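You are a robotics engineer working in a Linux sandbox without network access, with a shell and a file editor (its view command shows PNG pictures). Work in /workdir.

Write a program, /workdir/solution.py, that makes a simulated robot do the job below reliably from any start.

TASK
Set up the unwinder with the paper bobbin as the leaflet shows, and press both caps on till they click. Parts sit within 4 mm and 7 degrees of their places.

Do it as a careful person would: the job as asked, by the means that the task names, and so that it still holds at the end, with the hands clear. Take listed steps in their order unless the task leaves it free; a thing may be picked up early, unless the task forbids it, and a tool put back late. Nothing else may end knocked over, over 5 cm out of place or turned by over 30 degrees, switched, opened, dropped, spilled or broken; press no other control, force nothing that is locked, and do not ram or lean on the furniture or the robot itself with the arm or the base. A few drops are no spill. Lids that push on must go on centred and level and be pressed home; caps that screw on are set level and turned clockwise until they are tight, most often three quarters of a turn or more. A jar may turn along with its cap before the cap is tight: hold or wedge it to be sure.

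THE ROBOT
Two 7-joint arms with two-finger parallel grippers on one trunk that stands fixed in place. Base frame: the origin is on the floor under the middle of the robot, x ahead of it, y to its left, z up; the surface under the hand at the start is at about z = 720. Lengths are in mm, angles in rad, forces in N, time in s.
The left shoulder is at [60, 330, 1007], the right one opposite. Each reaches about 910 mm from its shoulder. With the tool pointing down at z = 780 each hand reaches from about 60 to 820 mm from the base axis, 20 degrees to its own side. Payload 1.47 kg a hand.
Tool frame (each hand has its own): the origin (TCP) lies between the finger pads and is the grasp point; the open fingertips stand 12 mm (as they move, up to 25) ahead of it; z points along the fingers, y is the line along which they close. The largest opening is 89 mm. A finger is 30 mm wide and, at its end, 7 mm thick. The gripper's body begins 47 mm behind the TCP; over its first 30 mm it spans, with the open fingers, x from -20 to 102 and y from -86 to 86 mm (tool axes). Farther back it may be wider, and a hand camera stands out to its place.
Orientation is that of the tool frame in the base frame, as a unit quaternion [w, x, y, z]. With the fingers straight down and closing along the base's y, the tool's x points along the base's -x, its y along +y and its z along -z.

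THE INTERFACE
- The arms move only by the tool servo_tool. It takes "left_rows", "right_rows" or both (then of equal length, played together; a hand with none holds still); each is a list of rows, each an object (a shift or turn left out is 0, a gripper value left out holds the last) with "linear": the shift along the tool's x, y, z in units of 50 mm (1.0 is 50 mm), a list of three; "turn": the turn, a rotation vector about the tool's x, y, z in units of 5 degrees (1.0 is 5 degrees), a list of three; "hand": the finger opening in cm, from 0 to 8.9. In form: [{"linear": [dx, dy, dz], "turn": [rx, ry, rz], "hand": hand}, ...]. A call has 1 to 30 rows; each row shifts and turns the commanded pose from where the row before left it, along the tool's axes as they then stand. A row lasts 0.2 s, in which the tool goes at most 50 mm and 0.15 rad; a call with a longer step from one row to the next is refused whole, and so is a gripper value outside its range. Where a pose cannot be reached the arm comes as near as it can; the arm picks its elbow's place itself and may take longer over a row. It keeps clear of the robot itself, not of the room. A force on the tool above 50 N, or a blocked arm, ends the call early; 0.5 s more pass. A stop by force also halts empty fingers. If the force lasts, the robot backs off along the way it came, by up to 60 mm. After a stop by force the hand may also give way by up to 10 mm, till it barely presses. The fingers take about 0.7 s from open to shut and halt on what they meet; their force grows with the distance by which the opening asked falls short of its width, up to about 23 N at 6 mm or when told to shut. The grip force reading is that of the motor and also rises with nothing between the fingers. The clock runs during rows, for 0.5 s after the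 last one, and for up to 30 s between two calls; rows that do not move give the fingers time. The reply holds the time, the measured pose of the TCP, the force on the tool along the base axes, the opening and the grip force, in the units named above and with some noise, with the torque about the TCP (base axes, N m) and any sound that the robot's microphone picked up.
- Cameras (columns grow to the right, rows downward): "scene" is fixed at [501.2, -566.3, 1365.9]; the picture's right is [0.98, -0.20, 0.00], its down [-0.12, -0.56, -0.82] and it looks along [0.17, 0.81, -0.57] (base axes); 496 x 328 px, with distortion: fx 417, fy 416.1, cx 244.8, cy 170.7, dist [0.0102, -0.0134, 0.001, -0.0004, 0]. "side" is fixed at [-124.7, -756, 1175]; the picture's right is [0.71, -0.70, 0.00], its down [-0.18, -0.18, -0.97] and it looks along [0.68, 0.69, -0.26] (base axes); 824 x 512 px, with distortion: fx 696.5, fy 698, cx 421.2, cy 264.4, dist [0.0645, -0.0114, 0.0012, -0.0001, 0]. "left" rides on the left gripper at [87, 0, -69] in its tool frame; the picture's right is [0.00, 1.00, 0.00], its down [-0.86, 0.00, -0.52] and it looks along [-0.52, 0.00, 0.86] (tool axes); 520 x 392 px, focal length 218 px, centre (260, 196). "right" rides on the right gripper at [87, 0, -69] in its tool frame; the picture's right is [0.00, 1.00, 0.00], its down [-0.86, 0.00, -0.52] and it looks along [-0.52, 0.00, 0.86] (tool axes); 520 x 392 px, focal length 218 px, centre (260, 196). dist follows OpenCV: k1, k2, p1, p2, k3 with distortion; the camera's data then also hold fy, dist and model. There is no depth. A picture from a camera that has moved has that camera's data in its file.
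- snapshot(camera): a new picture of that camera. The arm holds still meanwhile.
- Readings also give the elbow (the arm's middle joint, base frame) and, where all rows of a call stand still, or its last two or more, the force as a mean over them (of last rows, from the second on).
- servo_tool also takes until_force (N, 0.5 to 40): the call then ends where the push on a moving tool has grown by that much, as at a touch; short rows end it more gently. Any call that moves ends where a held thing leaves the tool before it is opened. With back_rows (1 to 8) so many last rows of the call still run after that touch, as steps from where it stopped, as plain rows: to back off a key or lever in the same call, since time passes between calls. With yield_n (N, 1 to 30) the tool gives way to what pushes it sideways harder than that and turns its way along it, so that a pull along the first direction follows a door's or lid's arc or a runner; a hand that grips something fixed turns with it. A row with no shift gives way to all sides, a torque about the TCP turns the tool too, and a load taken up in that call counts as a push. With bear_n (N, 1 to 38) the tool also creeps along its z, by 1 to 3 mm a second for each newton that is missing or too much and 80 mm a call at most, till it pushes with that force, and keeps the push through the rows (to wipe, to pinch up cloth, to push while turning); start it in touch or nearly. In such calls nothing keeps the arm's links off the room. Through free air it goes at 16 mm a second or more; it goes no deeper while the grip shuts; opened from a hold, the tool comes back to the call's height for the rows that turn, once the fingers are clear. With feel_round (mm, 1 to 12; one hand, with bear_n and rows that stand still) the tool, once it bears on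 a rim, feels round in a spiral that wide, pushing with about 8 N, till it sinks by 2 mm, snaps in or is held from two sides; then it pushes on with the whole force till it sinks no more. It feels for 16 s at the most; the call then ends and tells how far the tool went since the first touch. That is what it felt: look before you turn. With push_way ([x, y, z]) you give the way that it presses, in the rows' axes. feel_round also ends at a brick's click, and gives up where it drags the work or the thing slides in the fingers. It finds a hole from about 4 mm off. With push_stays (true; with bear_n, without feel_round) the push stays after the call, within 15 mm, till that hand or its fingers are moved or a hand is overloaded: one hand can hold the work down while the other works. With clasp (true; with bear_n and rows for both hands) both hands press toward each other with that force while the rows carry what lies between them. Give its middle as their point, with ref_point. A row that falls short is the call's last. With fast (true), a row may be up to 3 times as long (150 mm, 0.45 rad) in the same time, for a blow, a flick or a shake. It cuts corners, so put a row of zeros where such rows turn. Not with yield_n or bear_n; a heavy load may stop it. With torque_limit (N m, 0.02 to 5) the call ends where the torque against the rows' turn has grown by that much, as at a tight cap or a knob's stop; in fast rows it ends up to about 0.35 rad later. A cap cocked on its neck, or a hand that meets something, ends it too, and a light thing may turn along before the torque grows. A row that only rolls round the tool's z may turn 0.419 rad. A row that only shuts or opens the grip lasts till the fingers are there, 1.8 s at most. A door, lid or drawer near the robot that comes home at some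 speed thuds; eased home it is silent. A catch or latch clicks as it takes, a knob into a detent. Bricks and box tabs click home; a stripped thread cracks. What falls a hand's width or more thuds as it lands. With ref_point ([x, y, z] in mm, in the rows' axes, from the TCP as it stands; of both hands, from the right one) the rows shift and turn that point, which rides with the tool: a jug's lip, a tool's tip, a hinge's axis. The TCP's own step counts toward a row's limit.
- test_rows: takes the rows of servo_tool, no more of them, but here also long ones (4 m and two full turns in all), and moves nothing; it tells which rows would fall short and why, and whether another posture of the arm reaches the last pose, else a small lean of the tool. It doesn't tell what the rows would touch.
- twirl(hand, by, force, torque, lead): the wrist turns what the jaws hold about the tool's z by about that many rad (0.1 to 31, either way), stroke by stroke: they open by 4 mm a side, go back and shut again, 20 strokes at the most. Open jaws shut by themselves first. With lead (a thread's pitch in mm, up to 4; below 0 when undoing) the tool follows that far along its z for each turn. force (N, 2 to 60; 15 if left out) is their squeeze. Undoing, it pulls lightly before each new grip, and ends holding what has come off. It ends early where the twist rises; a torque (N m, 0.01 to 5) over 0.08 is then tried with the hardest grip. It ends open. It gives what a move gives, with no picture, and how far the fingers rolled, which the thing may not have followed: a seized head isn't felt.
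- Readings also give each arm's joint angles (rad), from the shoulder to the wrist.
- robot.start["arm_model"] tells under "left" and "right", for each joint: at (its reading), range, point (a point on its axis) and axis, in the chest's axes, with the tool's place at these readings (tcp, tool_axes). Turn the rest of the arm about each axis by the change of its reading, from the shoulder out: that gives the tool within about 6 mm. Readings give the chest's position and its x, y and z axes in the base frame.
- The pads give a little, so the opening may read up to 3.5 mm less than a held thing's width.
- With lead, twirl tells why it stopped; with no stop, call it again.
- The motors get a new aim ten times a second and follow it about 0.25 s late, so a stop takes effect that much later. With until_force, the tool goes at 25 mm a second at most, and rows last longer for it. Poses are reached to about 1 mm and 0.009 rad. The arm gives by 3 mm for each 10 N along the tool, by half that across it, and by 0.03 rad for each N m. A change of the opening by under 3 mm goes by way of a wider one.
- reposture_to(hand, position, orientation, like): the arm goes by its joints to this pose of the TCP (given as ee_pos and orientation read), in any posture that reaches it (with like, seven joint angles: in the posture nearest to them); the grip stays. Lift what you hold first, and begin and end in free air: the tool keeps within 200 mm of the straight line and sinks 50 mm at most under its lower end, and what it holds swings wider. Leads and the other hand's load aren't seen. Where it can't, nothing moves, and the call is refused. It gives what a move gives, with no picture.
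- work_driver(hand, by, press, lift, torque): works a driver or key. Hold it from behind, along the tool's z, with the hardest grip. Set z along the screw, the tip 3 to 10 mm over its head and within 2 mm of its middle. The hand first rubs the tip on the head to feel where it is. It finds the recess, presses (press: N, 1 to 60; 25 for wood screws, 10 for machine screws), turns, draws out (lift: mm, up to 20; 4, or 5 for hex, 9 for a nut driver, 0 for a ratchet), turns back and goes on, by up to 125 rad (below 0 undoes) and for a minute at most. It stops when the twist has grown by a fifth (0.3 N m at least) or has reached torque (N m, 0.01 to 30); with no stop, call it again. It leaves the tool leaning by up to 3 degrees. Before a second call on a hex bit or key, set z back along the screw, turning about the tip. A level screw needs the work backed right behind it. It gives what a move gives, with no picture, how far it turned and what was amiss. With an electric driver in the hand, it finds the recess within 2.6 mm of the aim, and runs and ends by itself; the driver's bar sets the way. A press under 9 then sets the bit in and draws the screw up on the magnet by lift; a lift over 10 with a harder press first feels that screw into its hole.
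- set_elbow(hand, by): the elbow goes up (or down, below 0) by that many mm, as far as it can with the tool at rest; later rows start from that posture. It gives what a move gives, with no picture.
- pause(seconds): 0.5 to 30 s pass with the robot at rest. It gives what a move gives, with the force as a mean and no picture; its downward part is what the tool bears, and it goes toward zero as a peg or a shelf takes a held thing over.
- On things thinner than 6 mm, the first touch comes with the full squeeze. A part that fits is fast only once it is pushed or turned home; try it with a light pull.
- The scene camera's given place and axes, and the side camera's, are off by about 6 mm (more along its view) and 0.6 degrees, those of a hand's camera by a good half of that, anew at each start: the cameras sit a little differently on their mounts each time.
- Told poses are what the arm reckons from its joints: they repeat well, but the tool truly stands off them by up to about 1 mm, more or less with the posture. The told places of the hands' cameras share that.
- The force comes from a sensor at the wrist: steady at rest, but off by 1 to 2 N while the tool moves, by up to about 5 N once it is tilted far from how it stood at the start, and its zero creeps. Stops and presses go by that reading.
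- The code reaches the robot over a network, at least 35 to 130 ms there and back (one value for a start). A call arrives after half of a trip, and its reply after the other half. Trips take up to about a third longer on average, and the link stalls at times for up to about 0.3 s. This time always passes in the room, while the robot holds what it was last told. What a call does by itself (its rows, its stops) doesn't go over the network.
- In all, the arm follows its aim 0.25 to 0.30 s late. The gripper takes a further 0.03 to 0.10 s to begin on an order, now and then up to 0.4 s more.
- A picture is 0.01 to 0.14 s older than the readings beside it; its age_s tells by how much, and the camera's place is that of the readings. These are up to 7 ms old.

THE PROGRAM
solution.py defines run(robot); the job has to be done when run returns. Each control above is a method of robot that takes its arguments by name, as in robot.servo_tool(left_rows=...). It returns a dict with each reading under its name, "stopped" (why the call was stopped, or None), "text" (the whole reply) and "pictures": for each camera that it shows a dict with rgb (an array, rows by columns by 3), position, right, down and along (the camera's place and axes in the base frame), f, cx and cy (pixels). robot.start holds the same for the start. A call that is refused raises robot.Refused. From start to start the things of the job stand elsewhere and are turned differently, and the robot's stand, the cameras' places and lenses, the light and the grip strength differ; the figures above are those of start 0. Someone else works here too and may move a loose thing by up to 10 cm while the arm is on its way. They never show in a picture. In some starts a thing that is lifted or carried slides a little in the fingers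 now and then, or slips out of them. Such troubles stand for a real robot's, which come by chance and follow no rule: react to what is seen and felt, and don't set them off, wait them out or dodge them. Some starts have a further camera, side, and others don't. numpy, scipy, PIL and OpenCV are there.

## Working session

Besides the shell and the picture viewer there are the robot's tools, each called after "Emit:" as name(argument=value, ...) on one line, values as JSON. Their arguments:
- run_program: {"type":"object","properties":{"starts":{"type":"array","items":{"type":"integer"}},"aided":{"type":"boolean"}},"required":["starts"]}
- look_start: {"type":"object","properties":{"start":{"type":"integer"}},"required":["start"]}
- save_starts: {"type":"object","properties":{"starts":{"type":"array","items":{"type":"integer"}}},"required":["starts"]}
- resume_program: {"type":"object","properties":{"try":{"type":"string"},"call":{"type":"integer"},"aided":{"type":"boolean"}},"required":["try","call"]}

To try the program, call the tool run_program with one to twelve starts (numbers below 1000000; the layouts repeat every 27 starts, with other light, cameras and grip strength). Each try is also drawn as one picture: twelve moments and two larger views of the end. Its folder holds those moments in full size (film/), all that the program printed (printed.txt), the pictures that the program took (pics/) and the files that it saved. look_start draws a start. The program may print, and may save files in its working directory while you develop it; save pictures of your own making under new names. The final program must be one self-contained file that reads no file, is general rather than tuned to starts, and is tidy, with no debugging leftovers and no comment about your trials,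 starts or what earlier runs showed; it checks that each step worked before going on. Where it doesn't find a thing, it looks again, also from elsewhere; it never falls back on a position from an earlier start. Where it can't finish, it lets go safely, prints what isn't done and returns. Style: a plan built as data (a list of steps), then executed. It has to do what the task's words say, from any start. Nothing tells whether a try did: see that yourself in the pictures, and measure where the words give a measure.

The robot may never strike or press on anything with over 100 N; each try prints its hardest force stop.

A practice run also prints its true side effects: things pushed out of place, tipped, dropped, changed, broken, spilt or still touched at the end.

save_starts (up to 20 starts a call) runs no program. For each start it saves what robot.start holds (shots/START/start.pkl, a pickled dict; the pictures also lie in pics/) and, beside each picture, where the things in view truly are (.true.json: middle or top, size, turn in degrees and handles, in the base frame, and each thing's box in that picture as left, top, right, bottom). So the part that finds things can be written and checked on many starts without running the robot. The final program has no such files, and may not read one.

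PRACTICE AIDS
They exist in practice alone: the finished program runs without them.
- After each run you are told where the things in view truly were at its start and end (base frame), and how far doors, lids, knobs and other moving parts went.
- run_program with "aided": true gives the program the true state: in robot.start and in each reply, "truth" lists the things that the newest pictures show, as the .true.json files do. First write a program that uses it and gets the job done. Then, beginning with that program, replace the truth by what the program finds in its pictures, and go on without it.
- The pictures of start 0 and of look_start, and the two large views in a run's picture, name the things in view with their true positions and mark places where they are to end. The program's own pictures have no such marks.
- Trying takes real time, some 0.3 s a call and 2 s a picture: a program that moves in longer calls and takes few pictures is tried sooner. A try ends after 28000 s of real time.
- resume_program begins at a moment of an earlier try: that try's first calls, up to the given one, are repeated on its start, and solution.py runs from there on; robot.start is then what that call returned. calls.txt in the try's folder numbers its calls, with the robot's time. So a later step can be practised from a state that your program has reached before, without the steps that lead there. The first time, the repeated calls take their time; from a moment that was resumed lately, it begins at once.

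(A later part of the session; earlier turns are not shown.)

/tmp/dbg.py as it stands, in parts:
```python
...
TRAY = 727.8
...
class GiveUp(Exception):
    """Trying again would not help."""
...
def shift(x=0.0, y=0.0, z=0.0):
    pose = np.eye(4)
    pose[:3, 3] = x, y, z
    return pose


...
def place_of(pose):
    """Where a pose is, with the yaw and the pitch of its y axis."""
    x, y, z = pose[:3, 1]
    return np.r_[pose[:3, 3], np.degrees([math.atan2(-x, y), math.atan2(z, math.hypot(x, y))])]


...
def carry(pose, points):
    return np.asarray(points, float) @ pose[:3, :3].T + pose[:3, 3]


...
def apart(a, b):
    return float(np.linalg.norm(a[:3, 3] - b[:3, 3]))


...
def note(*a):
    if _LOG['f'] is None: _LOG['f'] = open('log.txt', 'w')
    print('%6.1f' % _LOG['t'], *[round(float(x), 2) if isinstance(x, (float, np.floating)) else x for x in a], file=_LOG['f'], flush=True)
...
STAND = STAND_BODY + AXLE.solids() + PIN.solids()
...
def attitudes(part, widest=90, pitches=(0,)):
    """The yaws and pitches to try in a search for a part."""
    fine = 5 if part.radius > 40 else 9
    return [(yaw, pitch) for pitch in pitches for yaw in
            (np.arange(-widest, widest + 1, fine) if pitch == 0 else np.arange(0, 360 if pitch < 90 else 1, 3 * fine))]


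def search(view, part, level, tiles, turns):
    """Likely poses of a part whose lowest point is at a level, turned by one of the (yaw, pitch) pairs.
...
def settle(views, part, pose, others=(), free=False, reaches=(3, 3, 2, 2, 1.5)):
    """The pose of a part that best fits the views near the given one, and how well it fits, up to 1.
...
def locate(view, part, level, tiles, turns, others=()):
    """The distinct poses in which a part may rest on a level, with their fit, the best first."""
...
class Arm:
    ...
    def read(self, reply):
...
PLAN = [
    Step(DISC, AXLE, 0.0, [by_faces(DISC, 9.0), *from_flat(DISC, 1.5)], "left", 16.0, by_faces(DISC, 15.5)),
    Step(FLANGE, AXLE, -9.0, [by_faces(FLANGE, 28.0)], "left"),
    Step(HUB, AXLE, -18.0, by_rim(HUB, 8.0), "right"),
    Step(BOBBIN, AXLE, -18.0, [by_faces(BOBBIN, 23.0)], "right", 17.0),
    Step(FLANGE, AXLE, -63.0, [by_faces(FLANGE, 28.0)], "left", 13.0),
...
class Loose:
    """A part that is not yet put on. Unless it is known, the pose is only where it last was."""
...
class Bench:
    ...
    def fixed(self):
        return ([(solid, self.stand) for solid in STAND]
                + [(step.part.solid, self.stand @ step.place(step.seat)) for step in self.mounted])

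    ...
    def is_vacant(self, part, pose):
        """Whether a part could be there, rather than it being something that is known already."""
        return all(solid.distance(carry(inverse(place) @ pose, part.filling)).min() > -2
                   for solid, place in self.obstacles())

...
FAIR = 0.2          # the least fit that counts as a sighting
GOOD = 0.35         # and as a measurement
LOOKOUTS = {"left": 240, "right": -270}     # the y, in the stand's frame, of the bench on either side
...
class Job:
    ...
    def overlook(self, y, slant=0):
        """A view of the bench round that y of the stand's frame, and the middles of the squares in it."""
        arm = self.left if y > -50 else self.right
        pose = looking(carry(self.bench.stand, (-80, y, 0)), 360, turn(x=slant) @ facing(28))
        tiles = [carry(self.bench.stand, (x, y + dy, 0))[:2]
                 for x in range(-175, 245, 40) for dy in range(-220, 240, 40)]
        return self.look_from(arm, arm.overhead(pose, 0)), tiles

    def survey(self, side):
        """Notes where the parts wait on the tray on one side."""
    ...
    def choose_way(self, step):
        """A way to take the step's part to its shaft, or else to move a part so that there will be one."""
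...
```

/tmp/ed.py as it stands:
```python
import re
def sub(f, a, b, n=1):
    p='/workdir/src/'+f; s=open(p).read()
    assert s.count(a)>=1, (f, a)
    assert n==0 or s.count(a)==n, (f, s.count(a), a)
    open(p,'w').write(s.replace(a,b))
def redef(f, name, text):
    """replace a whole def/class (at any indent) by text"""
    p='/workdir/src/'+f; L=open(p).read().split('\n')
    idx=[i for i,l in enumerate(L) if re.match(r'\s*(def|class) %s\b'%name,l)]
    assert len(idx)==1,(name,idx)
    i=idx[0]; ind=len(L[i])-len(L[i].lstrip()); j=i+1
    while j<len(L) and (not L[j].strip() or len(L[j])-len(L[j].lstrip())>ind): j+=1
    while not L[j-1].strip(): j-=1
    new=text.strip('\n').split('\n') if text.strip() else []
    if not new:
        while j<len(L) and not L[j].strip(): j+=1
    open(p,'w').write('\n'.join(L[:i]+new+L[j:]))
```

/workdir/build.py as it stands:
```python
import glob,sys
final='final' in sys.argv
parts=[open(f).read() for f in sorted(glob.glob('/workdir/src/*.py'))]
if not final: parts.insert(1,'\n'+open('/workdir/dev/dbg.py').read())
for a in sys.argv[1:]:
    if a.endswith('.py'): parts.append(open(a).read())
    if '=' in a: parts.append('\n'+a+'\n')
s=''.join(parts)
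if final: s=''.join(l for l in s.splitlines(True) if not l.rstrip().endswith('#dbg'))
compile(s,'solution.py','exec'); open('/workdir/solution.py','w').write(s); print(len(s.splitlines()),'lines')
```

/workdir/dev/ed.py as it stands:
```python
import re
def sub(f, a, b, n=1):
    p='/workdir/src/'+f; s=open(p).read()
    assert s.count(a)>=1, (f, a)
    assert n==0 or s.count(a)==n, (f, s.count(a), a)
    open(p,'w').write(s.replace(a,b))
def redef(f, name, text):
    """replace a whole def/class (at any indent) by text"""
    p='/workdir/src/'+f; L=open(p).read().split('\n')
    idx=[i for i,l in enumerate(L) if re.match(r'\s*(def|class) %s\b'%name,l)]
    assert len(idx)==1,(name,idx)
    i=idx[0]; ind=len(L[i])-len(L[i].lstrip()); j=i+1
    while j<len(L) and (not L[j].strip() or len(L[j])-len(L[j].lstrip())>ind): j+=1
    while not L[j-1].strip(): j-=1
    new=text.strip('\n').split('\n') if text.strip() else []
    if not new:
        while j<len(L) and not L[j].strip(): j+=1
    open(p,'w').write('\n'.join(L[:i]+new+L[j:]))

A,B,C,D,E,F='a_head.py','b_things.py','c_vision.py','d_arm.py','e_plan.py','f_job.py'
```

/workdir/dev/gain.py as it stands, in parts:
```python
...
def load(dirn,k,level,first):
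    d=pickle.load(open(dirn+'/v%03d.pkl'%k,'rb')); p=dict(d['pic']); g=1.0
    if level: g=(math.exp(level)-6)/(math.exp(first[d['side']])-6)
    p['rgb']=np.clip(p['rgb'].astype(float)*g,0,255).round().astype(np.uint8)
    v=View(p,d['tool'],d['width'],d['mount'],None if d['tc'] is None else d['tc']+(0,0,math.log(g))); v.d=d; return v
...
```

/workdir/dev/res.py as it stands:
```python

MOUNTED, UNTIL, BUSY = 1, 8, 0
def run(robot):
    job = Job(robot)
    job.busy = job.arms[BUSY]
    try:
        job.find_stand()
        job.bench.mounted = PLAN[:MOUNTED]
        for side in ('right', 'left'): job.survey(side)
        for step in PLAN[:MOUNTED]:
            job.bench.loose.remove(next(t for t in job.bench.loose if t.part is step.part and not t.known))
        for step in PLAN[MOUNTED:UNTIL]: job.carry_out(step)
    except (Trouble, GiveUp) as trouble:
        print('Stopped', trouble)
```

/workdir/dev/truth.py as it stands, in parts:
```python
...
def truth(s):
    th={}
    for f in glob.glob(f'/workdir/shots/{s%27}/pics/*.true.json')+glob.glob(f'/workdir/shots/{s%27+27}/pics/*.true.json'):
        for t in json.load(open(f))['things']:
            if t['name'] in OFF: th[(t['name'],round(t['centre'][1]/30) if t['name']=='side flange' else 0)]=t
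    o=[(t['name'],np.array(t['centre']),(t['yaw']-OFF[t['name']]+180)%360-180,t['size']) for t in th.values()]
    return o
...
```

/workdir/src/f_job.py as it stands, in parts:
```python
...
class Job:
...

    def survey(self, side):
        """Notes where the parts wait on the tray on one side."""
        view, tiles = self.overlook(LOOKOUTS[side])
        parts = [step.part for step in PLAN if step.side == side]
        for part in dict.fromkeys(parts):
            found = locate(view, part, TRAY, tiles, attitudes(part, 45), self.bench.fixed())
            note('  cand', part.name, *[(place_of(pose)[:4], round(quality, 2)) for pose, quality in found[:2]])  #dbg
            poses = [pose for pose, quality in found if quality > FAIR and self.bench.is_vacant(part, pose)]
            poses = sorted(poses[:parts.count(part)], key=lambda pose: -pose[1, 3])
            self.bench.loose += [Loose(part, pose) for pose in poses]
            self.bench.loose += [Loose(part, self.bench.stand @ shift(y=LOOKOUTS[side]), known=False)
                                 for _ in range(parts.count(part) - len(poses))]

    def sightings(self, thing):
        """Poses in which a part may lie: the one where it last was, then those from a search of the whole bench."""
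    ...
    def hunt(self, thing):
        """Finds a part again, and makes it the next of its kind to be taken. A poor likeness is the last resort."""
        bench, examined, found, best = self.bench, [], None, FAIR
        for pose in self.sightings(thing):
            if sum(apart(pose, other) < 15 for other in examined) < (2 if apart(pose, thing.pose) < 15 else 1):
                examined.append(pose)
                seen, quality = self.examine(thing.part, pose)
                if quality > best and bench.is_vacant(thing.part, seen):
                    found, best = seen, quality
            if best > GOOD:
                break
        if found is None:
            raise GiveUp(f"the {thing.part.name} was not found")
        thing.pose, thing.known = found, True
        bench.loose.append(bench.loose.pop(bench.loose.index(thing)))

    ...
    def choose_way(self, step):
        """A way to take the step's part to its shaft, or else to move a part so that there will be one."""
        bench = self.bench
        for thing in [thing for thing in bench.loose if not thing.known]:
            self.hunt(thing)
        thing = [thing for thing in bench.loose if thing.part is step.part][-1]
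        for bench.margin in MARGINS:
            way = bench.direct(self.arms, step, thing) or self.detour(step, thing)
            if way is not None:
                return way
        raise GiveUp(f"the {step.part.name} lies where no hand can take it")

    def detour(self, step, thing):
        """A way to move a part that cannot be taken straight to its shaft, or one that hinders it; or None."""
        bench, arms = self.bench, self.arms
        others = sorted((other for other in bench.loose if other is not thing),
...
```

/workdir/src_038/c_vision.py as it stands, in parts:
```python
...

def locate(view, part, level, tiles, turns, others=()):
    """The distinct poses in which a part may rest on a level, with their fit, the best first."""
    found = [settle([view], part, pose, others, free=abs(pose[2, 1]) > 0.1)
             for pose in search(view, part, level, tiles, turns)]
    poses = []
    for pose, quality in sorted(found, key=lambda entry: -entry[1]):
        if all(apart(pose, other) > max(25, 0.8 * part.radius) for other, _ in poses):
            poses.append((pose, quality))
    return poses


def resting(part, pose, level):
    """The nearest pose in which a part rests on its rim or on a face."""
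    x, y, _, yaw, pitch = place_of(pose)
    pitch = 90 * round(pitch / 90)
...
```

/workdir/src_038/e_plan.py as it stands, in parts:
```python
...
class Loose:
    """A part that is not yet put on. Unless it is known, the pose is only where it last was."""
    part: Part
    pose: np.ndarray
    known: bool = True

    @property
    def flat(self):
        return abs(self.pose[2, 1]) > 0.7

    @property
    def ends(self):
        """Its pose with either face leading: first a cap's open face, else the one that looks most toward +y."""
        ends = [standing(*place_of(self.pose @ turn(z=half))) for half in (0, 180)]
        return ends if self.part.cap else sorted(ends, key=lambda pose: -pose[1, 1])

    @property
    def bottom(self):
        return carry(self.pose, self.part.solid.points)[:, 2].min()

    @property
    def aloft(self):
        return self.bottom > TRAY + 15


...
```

View /workdir/m1.png

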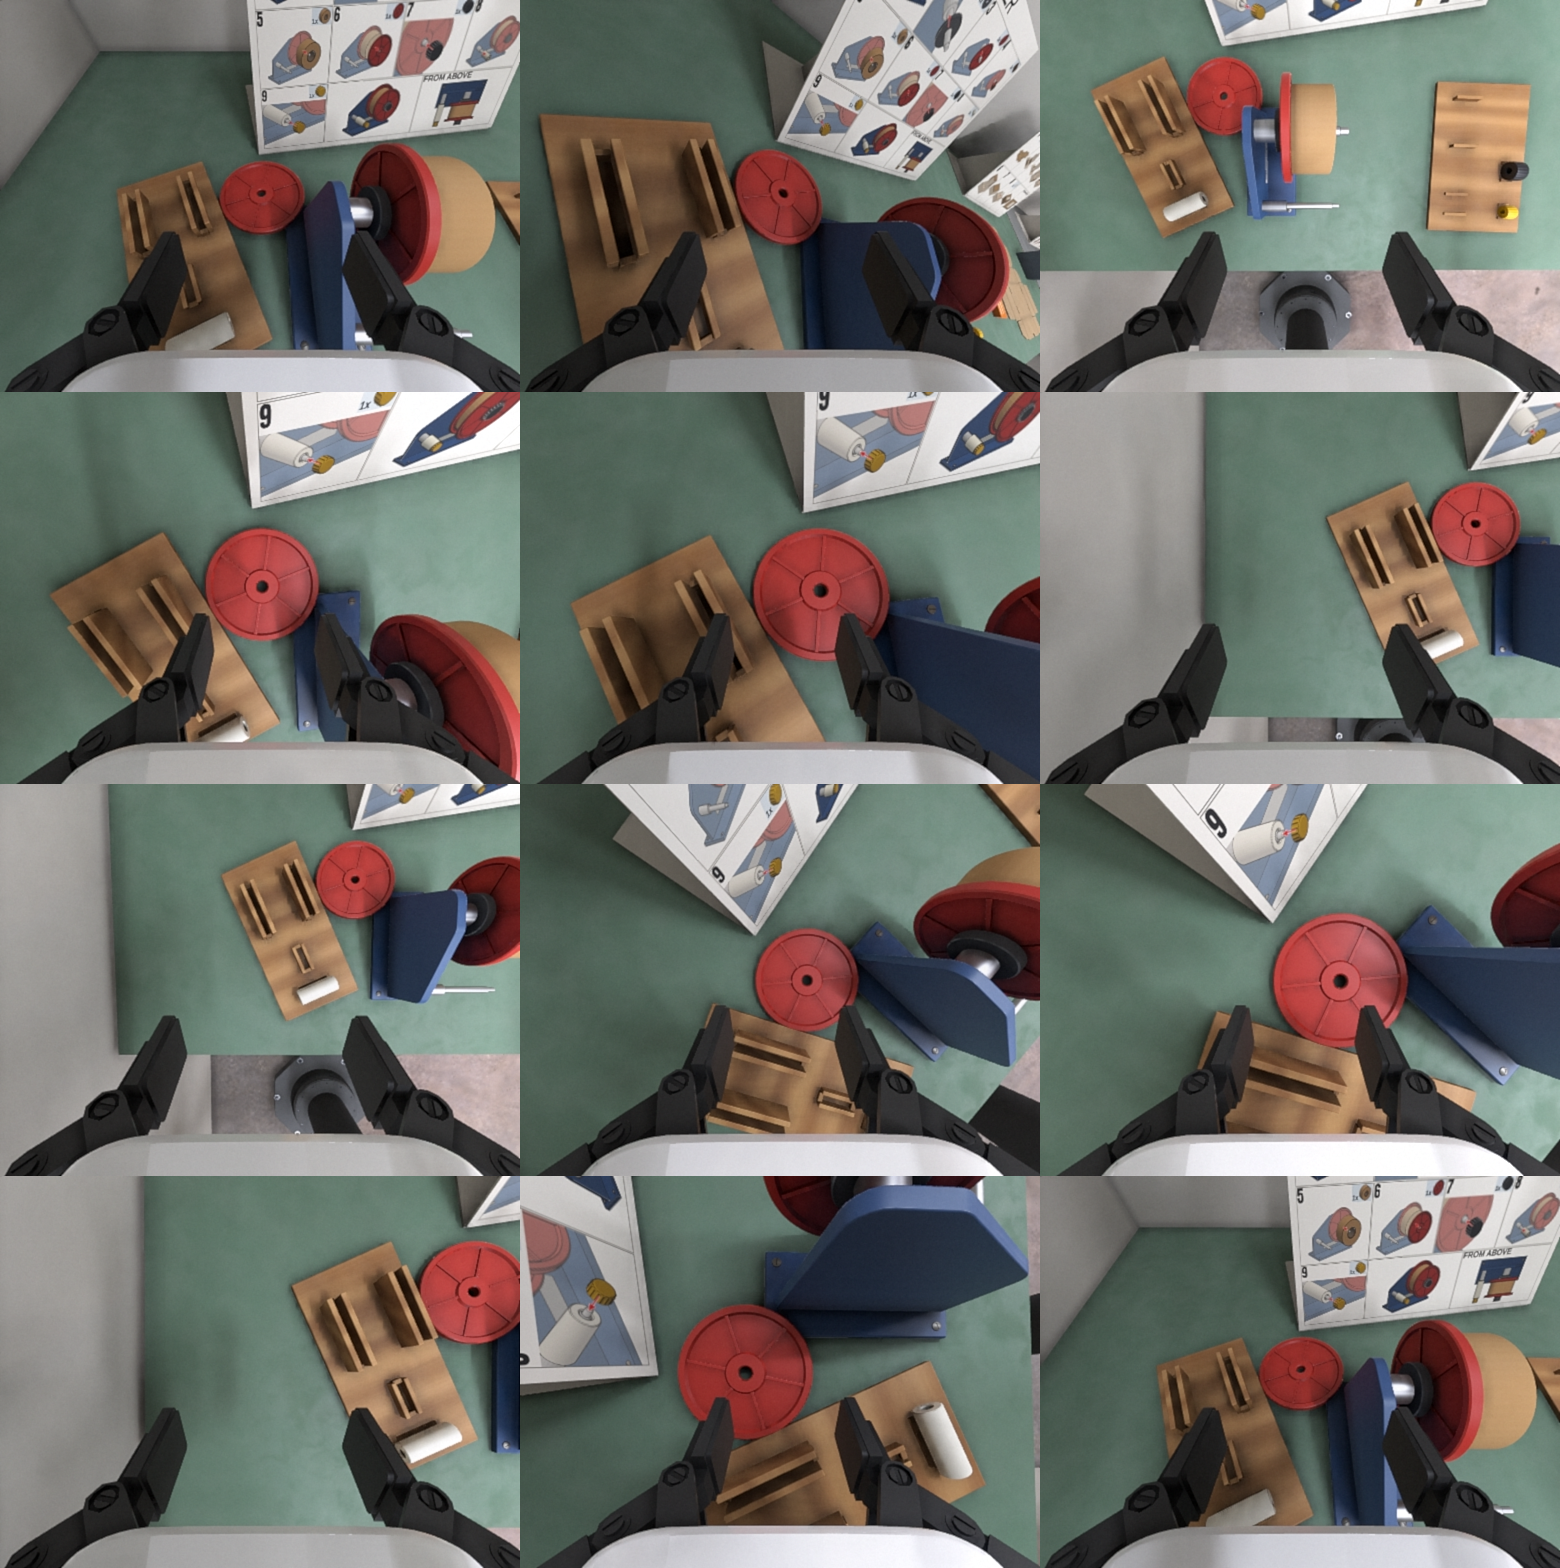

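```bash
cd /workdir && python3 - <<'EOF'
exec(open('/workdir/dev/ed.py').read())
redef(F,'survey','''    def survey(self, side):
        """Notes where the parts wait on the tray on one side. The best likenesses are believed first."""
        bench, missing = self.bench, [step.part for step in PLAN if step.side == side]
        view, tiles = self.overlook(LOOKOUTS[side])
        found = [(part, *sighting) for part in set(missing)
                 for sighting in locate(view, part, TRAY, tiles, attitudes(part, 45), bench.fixed())]
        for part, pose, quality in sorted(found, key=lambda entry: -entry[2]):
            if quality > FAIR: note('  cand', part.name, place_of(pose)[:4], quality)  #dbg
            if quality > FAIR and part in missing and bench.is_vacant(part, pose):
                missing.remove(part)
                bench.loose.append(Loose(part, pose))
        bench.loose.sort(key=lambda thing: -thing.pose[1, 3])
        bench.loose += [Loose(part, bench.stand @ shift(y=LOOKOUTS[side]), known=False) for part in missing]
''')
sub(F,'''            if best > GOOD:
                break
''','''            if best > GOOD and not thing.doubted:
                break
''')
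sub(F,'''                return way
        raise GiveUp(f"the {step.part.name} lies where no hand can take it")
''','''                return way
        if thing.doubted:
            raise GiveUp(f"the {step.part.name} lies where no hand can take it")
        thing.known, thing.doubted = False, True
        return self.choose_way(step)
''')
sub(E,'''    known: bool = True

''','''    known: bool = True
    doubted: bool = False   # something else may have been taken for it, so a search covers the whole bench

''')
redef(C,'locate','''def locate(view, part, level, tiles, turns, others=()):
    """The distinct poses in which a part may rest on a level, with their fit, the best first."""
    def ranked(guesses, found=()):
        found = [*found, *(settle([view], part, pose, others, free=abs(pose[2, 1]) > 0.1) for pose in guesses)]
        poses = []
        for pose, quality in sorted(found, key=lambda entry: -entry[1]):
            if all(apart(pose, other) > max(25, 0.8 * part.radius) for other, _ in poses):
                poses.append((pose, quality))
        return poses

    first = ranked(search(view, part, level, tiles, turns))
    # A stronger edge near an end face can draw the outline off along the axis.
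    return ranked([pose @ shift(y=y) for pose, _ in first[:4] if abs(pose[2, 1]) < 0.1 for y in (-6, 6)], first)
''')
EOF
python3 dev/h1.py; ls dev; grep -n "slipped\|left the tool" runs/039_start279/calls.txt | head; sed -n '225,262p' runs/039_start279/calls.txt | awk '{printf "%s@%s:%s ", $1,$2,substr($4,1,4)}'
```

```text
[-0.1  -0.22  5.06] [-0.1  -0.22  5.06]
[(array([ 687.29, -100.72,  745.75,  -34.76]), 0.62), (array([ 672.88, -200.49,  745.75,   55.62]), 0.22), (array([ 638.25, -176.49,  745.75,   54.77]), 0.13), (array([ 791.89, -221.24,  745.75,   45.2 ]), 0.09)]
from truth [ 687.28 -100.73  745.8   -34.75    0.  ] 0.6238745969119138 0.6238745969119138 1.0
hub [ 0.48 -0.17 -0.41]
wood [ 0.44 -0.23 -0.12]
wood2 [ 0.42 -0.23  0.06]
shadow [ 0.43 -0.22 -0.11]
[(array([ 687.11, -100.21,  745.75,  -34.61]), 0.65), (array([ 672.15, -199.53,  745.75,   55.18]), 0.2), (array([ 638.11, -175.86,  745.75,   54.73]), 0.13), (array([ 791.24, -220.49,  745.75,   46.65]), 0.09)]
from truth [ 687.09 -100.23  745.8   -34.65    0.  ] 0.6482276887654602 0.6482276887654602 1.0
hub [ 0.48 -0.17 -0.41]
wood [ 0.44 -0.23 -0.12]
wood2 [ 0.42 -0.23  0.05]
shadow [ 0.43 -0.22 -0.12]
base0.py
cams.py
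col.py
cols.py
cover.py
crop.py
dbg.py
drop.py
drops.py
ed.py
elbow.py
final_030.txt
final_039.txt
fitstand.py
gain.py
gap.py
h1.py
hand.py
hubs.py
kin.py
lean.py
leaners.py
lg
lib.py
lint.py
mos.py
mount.py
pm.py
reach.py
replay.py
res.py
scan.py
show.py
sizes.py
slips.py
st.py
stand.pkl
stands.json
sv.py
sw.py
t1.py
t10.py
t11.py
t129.py
t2.py
t3.py
t4.py
t5.py
t6.py
t7.py
t9.py
tc.py
top.py
tri.py
truth.py
until.py
v0.py
why.py
wts.py
x1.py
x2.py
x3.py
x4.py
x5.py
225@387.2:snap 226@389.2:serv 227@390.8:repo 228@392.0:serv 229@392.0:snap 230@393.7:serv 231@395.1:repo 232@396.2:serv 233@396.3:snap 234@404.6:repo 235@406.0:serv 236@406.1:snap 237@407.5:serv 238@409.6:repo 239@411.2:serv 240@411.3:snap 241@412.9:serv 242@415.5:repo 243@417.5:serv 244@417.5:snap 245@430.2:serv 246@432.3:repo 247@433.5:serv 248@433.6:snap 249@437.6:repo 250@439.5:serv 251@439.6:snap 252@441.4:repo 253@443.3:serv 254@443.4:snap 255@445.2:serv 256@445.2:snap 257@447.2:serv 258@449.8:serv 259@451.7:serv 260@454.2:serv 261@457.4:serv 262@460.1:serv 
```

```bash
cd /workdir && nproc; cat dev/truth.py; cat dev/sv.py | head -40; ls runs | wc -l; for d in runs/*; do [ -f $d/log.txt ] && grep -q "cand wooden hub" $d/log.txt && echo -n "$(basename $d) "; done
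```

```text
2
import json,glob,numpy as np
OFF={'brake disc':180,'side flange':180,'guide roller':180,'wooden hub':-119,'paper bobbin':-119,'axle cap':80.4,'pin cap':-47.7}
def truth(s):
    th={}
    for f in glob.glob(f'/workdir/shots/{s%27}/pics/*.true.json')+glob.glob(f'/workdir/shots/{s%27+27}/pics/*.true.json'):
        for t in json.load(open(f))['things']:
            if t['name'] in OFF: th[(t['name'],round(t['centre'][1]/30) if t['name']=='side flange' else 0)]=t
    o=[(t['name'],np.array(t['centre']),(t['yaw']-OFF[t['name']]+180)%360-180,t['size']) for t in th.values()]
    return o
if __name__=='__main__':
    for s in range(27):
        d={n:(c,y) for n,c,y,_ in truth(s)}; print(s,len(truth(s)),'rack',d['brake disc'][0][:2],round(d['brake disc'][1]),'axlecap',d['axle cap'][0][:2],round(d['axle cap'][1]),'pin',d['pin cap'][0][:2],round(d['pin cap'][1]),'hub',round(d['wooden hub'][1]))
# sv.py out scale cols run n n n ...  (views of a run)
import sys,pickle,glob
from PIL import Image,ImageDraw
out,sc,cols,run=sys.argv[1],float(sys.argv[2]),int(sys.argv[3]),sys.argv[4]
ims=[]
for a in sys.argv[5:]:
    if not a.isdigit(): run=a; continue
    d=pickle.load(open(sorted(glob.glob(f'/workdir/runs/{run}'))[0]+'/v%03d.pkl'%int(a),'rb'))
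    im=Image.fromarray(d['pic']['rgb']); im=im.resize((int(im.width*sc),int(im.height*sc)),Image.BICUBIC); ImageDraw.Draw(im).text((4,4),a,fill=(255,255,0)); ims.append(im)
w=ims[0].width;h=ims[0].height
W=Image.new('RGB',(w*cols,h*((len(ims)+cols-1)//cols)))
for i,im in enumerate(ims): W.paste(im,(i%cols*w,i//cols*h))
W.save(out)
210
009_start1 010_start1 011_start14 011_start2 011_start25 011_start4 012_start0 012_start11 012_start13 012_start17 012_start2 012_start21 012_start24 012_start3 012_start5 012_start7 012_start8 013_start1 013_start10 013_start12 013_start15 013_start18 013_start4 013_start6 013_start9 014_start0 014_start11 014_start13 014_start2 014_start23 014_start24 014_start25 014_start3 015_start0 015_start11 015_start13 015_start2 015_start23 015_start24 015_start25 015_start3 016_start14 016_start16 016_start17 016_start19 016_start2 016_start20 016_start22 016_start23 016_start24 016_start3 017_start100 017_start101 017_start102 017_start103 017_start104 017_start105 017_start106 017_start107 017_start108 017_start109 017_start110 017_start111 018_start102 018_start104 018_start106 018_start107 018_start111 018_start112 018_start113 018_start114 018_start115 018_start116 018_start117 018_start118 020_start200 020_start201 020_start202 020_start203 020_start204 020_start205 020_start206 020_start207 020_start208 020_start209 020_start210 020_start211 022_start5 022_start7 022_start8 022_start9 023_start5 023_start7 024_start120 024_start121 024_start122 024_start123 024_start124 024_start125 024_start126 024_start127 024_start128 026_start0 026_start126 026_start128 026_start129 026_start130 026_start131 026_start132 026_start133 027_start0 027_start130 027_start132 028_start212 028_start213 028_start214 028_start215 028_start216 028_start217 028_start218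 028_start219 028_start220 028_start221 028_start222 028_start223 029_start224 029_start225 029_start226 029_start227 029_start228 029_start229 029_start230 029_start231 029_start232 029_start233 029_start234 029_start235 032_start251 032_start258 033_start251 034_start251 035_start251 036_start260 036_start261 036_start262 036_start263 036_start264 036_start265 036_start266 036_start267 036_start268 036_start269 036_start270 036_start271 038_start0 038_start12 038_start14 038_start24 038_start25 038_start4 040_start278 
```

```bash
cd /workdir && sed -n '190,226p' runs/039_start279/calls.txt | awk '{printf "%s@%s:%s ", $1,$2,substr($4,1,4)}'; echo; cat dev/x4.py | head -60; cat dev/why.py | head -40
```

```text
190@327.8:serv 191@330.3:serv 192@331.3:serv 193@332.5:serv 194@334.9:serv 195@334.9:snap 196@336.9:serv 197@338.9:repo 198@340.5:serv 199@343.5:serv 200@347.9:serv 201@350.1:serv 202@350.2:snap 203@352.5:serv 204@355.1:repo 205@356.7:serv 206@358.7:repo 207@360.3:serv 208@360.4:snap 209@362.2:serv 210@362.2:snap 211@364.3:serv 212@368.1:serv 213@369.3:serv 214@370.4:serv 215@372.2:serv 216@374.0:serv 217@374.1:snap 218@379.5:serv 219@380.7:serv 220@383.3:serv 221@384.3:serv 222@384.3:snap 223@386.0:repo 224@387.2:serv 225@387.2:snap 226@389.2:serv 

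def wall2(part, lean, side, share, squeeze):
    half = share * part.bore
    inner, slope = math.sqrt(part.bore ** 2 / 4 - half ** 2), math.radians(2 * lean)
    width = part.radius - inner
    pose = corner(half * math.sin(slope) - part.length / 2, -half * math.cos(slope), lean, width)
    return Grip(shift(x=side * (inner + width / 2 + 1)) @ pose, width, ALL_ROUND, 0.45 * part.bore, 1.0, 0, shut=max(0, width - squeeze))

def run(robot):
    try: test(robot)
    except Exception as e: print('ERR', repr(e))

def test(robot):
    import random
    job = Job(robot); job.find_stand()
    for side in ("right", "left"): job.survey(side)
    b = job.bench; arm = job.left
    thing = [t for t in b.loose if t.part is FLANGE][-1]
    way = b.direct([arm], PLAN[1], thing); assert job.pick(way)
    home = carry(b.stand, (-50, -135, 0))
    def lay(way):
        opts = []
        for pitch, yaw, roll in product((-25, 25), (0, 180, 30, -30), (0, 25)):
            spot = standing(*home[:2], TABLE + FLANGE.height(pitch), yaw, pitch) @ turn(y=-roll)
            tool = spot @ inverse(job.held)
            if handy(tool) and b.room(tool, 20, b.obstacles(way.thing)) > 20: opts.append((way.arm.linkage.play(tool, shift(z=140) @ tool), spot))
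        spot = choose(opts)[1]
        job.put_down(way, spot, standing(*home[:2], TABLE + 4.5, 0, 90))
    lay(way)
    rng = random.Random(int(b.stand[1, 3] * 100))
    sets = [(45, s, q) for s in (0.27, 0.2) for q in (99, 3.5, 2.0)]
    order = sets * 2; rng.shuffle(order)
    for lean, share, squeeze in order:
        thing.known = False; stage = 'find'; way = None
        try:
            job.hunt(thing)
            if not thing.flat:
                way = b.picks_to_move(job.arms, thing)[0]; job.pick(way)
                lay(way); job.hunt(thing)
            grips = [wall2(FLANGE, lean, side, share, squeeze) for side in (1, -1)]
            picks = [w for _, w in sorted((b.picks(a, thing, g, thing.ends) for g in grips for a in job.arms), key=lambda e: -e[0]) if w]
            way = b.aside(picks, [home[:2], home[:2] + (30, 0), home[:2] + (0, 20)], lambda r: True)
            if way is None: print('no way'); break
            stage = 'pick'
            if not job.pick(way): print('moved'); continue
            a = way.arm; w0 = a.width; stage = 'raise'; up = a.aim
            job.bring(way, way.spot @ inverse(job.held), 25); w1 = a.width; stage = 'hold'
            a.move(shift(x=60) @ a.aim, a.aim, step=25); job.check_grip(way); stage = 'back'
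            flat = shift(*(home[:2] - way.place[:2, 3]), TABLE + 4.5 - way.place[2, 3]) @ way.place
            job.put_down(way, flat, flat); stage = 'OK'
            print(lean, share, squeeze, stage, w0, w1)
        except Trouble as e:
            print(lean, share, squeeze, 'FAIL', stage)
            if way: way.thing.known = False
            job.held = None
            with suppress(Trouble): job.busy.retreat(40)
        except GiveUp as e:
            print(e); break
# why.py step x y pitch yaw sy : what blocks the picks
exec(open('/workdir/dev/lib.py').read())
import types,collections,os
d=pickle.load(open('/workdir/shots/0/start.pkl','rb'))
def log_reply(*a): pass
R=types.SimpleNamespace(start=d); arms=[Arm(R,h) for h in('left','right')]
def why(k,x,y,pitch,yaw,sy):
    part=PLAN[k].part; b=Bench(shift(705,sy,720),sy+480); b.mounted=PLAN[:k]
    th=Loose(part,standing(705+x,sy+y,TABLE+part.height(pitch),yaw,pitch)); b.loose=[th]; obs=b.obstacles(th)
    C=collections.Counter(); near=[]
    for grip in (for_raising(part) if th.flat else for_moving(part)):
      for arm in arms:
        for end in th.ends:
          for tilt in grip.tilts:
            if not (end[2,1]<-0.7 if grip.for_flat else not th.flat): continue
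            w=Way(arm,th,end@turn(*grip.skew)@turn(y=-tilt),grip); t=w.tool
            if not handy(t): C['handy']+=1; continue
            if not arm.linkage.spans(t): C['span']+=1; continue
            if lowest(t,w.opening)<=min(TRAY,th.bottom)+grip.floor: C['low']+=1; continue
            r=[min(50,b.room(p,w.opening,obs)) for p in (t,t@shift(z=-35),t@shift(z=-70),shift(z=40)@t@shift(z=-70),shift(z=80)@t@shift(z=-70))]
            pl=arm.linkage.play(t,t@shift(z=-70)) if min(r)>-15 else -1
            parts=[gap([s],t,obs) for s in BODY]+[gap(fingers(w.opening),t,obs)]
            near.append((min(r),arm.side[0],bearing(t).round(),np.round(r),np.round(parts),round(pl,2)))
            C['room' if min(r)<3 else 'play' if pl==0 else 'lift' if b.pick_play(w)==0 else 'ok']+=1
    print(part.name,(x,y,pitch,yaw,sy),dict(C))
    for n in sorted(near,key=lambda n:-n[0])[:int(os.environ.get("N",3))]: print('    ',*n[1:])
for a in sys.argv[1:]: why(*map(int,a.split(',')))
```

```bash
cd /workdir && cat > dev/svy.py <<'EOF'
# margins of the survey on saved views
exec(open('/workdir/dev/lib.py').read())
import re,os,json
stands=json.load(open('/workdir/dev/stands.json'))
for d in sorted(glob.glob('/workdir/runs/0[1-4]*')):
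    if not os.path.exists(d+'/log.txt') or int(os.path.basename(d)[:3])<17: continue
    L=open(d+'/log.txt').read().split('\n'); s=int(d.split('start')[1]); n=None; got={}
    for l in L:
        m=re.search(r'view (\d+)',l)
        if m: n=int(m.group(1))
        if 'cand wooden hub' in l: got.setdefault('right',n)
        if 'cand brake disc' in l: got.setdefault('left',n)
    if s<100 or os.path.basename(d)[:3] in('033','034','035'): continue
    out=[]
    for side,n in got.items():
        v=view(os.path.basename(d),n); stand=v.d['stand']; y=LOOKOUTS[side]
        tiles=[carry(stand,(x,y+dy,0))[:2] for x in range(-175,245,40) for dy in range(-220,240,40)]
        T=truth(s)
        for part in dict.fromkeys(st.part for st in PLAN if st.side==side):
            f=locate(v,part,TRAY,tiles,attitudes(part,45),[(x,stand) for x in STAND])
            cs=[c for nm,c,_,_ in T if nm==part.name]
            good=[max([q for p,q in f if np.linalg.norm(p[:3,3]-c)<4.5],default=0) for c in cs]
            bad=max([q for p,q in f if min(np.linalg.norm(p[:3,3]-c) for c in cs)>=4.5],default=0)
            out.append('%s %.2f/%.2f%s'%(part.name.split()[-1][:3] if not part.cap else part.name[:3],min(good),bad,' !!' if min(good)<bad+0.12 or min(good)<0.3 else ''))
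    print(os.path.basename(d),' | '.join(out),flush=True)
EOF
(OMP_NUM_THREADS=1 nohup python3 dev/svy.py > /tmp/svy.txt 2>&1 &) ; python3 build.py dev/res.py "MOUNTED,UNTIL,BUSY=4,5,0"
```

```text
1933 lines
```

Emit:
resume_program(try="runs/039_start279", call=221, aided=true)

```text
start 279: the program crashed; ended at 429 s after 33 calls; force stops 0; side effects: none; picture: runs/041_start279/film.png
truly, at the start (base frame, mm): brake disc middle [659.0, 229.0, 752.0], turned -156.0 degrees; side flange middle [732.0, 299.0, 787.0], turned -156.0 degrees; wooden hub middle [610.0, -226.0, 746.0], turned -120.0 degrees; paper bobbin middle [740.0, -235.0, 777.0], turned -120.0 degrees; side flange middle [760.0, 235.0, 787.0], turned -156.0 degrees; guide roller middle [608.0, 207.0, 740.0], turned -156.0 degrees; axle cap middle [662.0, -308.0, 742.0], turned 79.0 degrees; pin cap middle [598.0, -305.0, 738.0], turned -49.0 degrees; bobbin cradle middle [684.0, -263.0, 730.0], turned -92.0 degrees
truly, at the end (base frame, mm): brake disc middle [705.0, 51.0, 825.0], turned 0.0 degrees; side flange middle [780.0, 146.0, 730.0], turned 108.0 degrees; wooden hub middle [705.0, 15.0, 825.0], turned 0.0 degrees; paper bobbin middle [705.0, 16.0, 823.0], turned 0.0 degrees; side flange middle [705.0, 42.0, 825.0], turned 0.0 degrees; guide roller middle [608.0, 207.0, 740.0], turned 24.0 degrees; axle cap middle [662.0, -308.0, 742.0], turned 76.0 degrees; pin cap middle [597.0, -305.0, 738.0], turned -47.0 degrees; flange rack middle [700.0, 247.0, 739.0], turned -66.0 degrees; bobbin cradle middle [684.0, -263.0, 730.0], turned -92.0 degrees
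truly, parts that move: brown mailer left inner wall turns from 90 (shut) to 0 (open) degrees: 0 at the start, 0 to 0 on the way, 0 at the end; brown mailer left wall top turns from 90 (shut) to 0 (open) degrees: 0 at the start, 0 to 0 on the way, 0 at the end
Traceback (most recent call last):
  File "solution.py", line 1928, in run
    job.bench.loose.remove(next(t for t in job.bench.loose if t.part is step.part and not t.known))
                           ~~~~^^^^^^^^^^^^^^^^^^^^^^^^^^^^^^^^^^^^^^^^^^^^^^^^^^^^^^^^^^^^^^^^^^^
StopIteration
```

```bash
cd /workdir && dev/lg 041 | tail; sed -i 's/job.bench.loose.remove(next(t for t in job.bench.loose if t.part is step.part and not t.known))/job.bench.loose.remove(min((t for t in job.bench.loose if t.part is step.part), key=lambda t: t.known))/' dev/res.py; python3 build.py dev/res.py "MOUNTED,UNTIL,BUSY=4,5,0"
```

```text
 397.7 stand left [705.5  56.6 720.7   0. ] [-3.1  1.1 -5.3] 0.63
 414.9 stand right [704.9  56.2 719.8   0. ] [-0.6  1.3 -1.2] 0.63
 420.5   cand axle cap [ 661.8 -308.2  742.8   -1.4] 0.8
 420.5   cand pin cap [ 596.4 -305.   738.3   -0.7] 0.72
 429.0   cand guide roller [608.4 206.1 739.9  23.8] 0.65
 429.0   cand guide roller [872.2 117.5 739.9   8.7] 0.31
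 429.0   cand side flange [748.9 194.1 787.7 -47.3] 0.28
 429.0   cand guide roller [877.6  81.6 739.9   8.6] 0.23
 429.0   cand brake disc [887.8 154.9 751.7   2.4] 0.2
1933 lines
```

Emit:
resume_program(try="runs/039_start279", call=221, aided=true)

```text
start 279: the program ran to its end; ended at 1405 s after 560 calls; force stops 0; side effects: none; picture: runs/042_start279/film.png
truly, at the start (base frame, mm): brake disc middle [659.0, 229.0, 752.0], turned -156.0 degrees; side flange middle [732.0, 299.0, 787.0], turned -156.0 degrees; wooden hub middle [610.0, -226.0, 746.0], turned -120.0 degrees; paper bobbin middle [740.0, -235.0, 777.0], turned -120.0 degrees; side flange middle [760.0, 235.0, 787.0], turned -156.0 degrees; guide roller middle [608.0, 207.0, 740.0], turned -156.0 degrees; axle cap middle [662.0, -308.0, 742.0], turned 79.0 degrees; pin cap middle [598.0, -305.0, 738.0], turned -49.0 degrees; bobbin cradle middle [684.0, -263.0, 730.0], turned -92.0 degrees
truly, at the end (base frame, mm): brake disc middle [705.0, 51.0, 825.0], turned 0.0 degrees; side flange middle [780.0, 145.0, 730.0], turned 108.0 degrees; wooden hub middle [705.0, 15.0, 825.0], turned 0.0 degrees; paper bobbin middle [705.0, 16.0, 823.0], turned 0.0 degrees; side flange middle [705.0, 42.0, 825.0], turned 0.0 degrees; guide roller middle [608.0, 208.0, 740.0], turned 24.0 degrees; axle cap middle [662.0, -308.0, 742.0], turned 76.0 degrees; pin cap middle [597.0, -305.0, 738.0], turned -47.0 degrees; orange packet middle [655.0, -550.0, 728.0], turned -6.0 degrees; bobbin cradle middle [684.0, -263.0, 730.0], turned -92.0 degrees; purple packet middle [785.0, -570.0, 728.0], turned -83.0 degrees; brown mailer left inner wall middle [645.0, -678.0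, 721.0], turned to 0.0 degrees (shut 90.0, open 0.0); brown mailer left wall top middle [645.0, -708.0, 721.0], turned to 0.0 degrees (shut 90.0, open 0.0); brown mailer left outer wall middle [645.0, -739.0, 721.0], turned to -0.0 degrees (shut 90.0, open 0.0); brown mailer left front ear middle [566.0, -747.0, 721.0], turned to -0.0 degrees (shut 90.0, open 0.0); brown mailer left back ear middle [723.0, -748.0, 721.0], turned to 0.0 degrees (shut 90.0, open 0.0)
truly, parts that move: brown mailer left inner wall turns from 90 (shut) to 0 (open) degrees: 0 at the start, 0 to 0 on the way, 0 at the end; brown mailer left wall top turns from 90 (shut) to 0 (open) degrees: 0 at the start, 0 to 0 on the way, 0 at the end; brown mailer left outer wall turns from 90 (shut) to 0 (open) degrees: -0 at the start, -0 to -0 on the way, -0 at the end; brown mailer left back ear turns from 90 (shut) to 0 (open) degrees: 0 at the start, 0 to 0 on the way, 0 at the end; brown mailer left front ear turns from 90 (shut) to 0 (open) degrees: -0 at the start, -0 to -0 on the way, -0 at the end
side flange: the fingers met something on their way to it
Stopped the side flange lies where no hand can take it
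```

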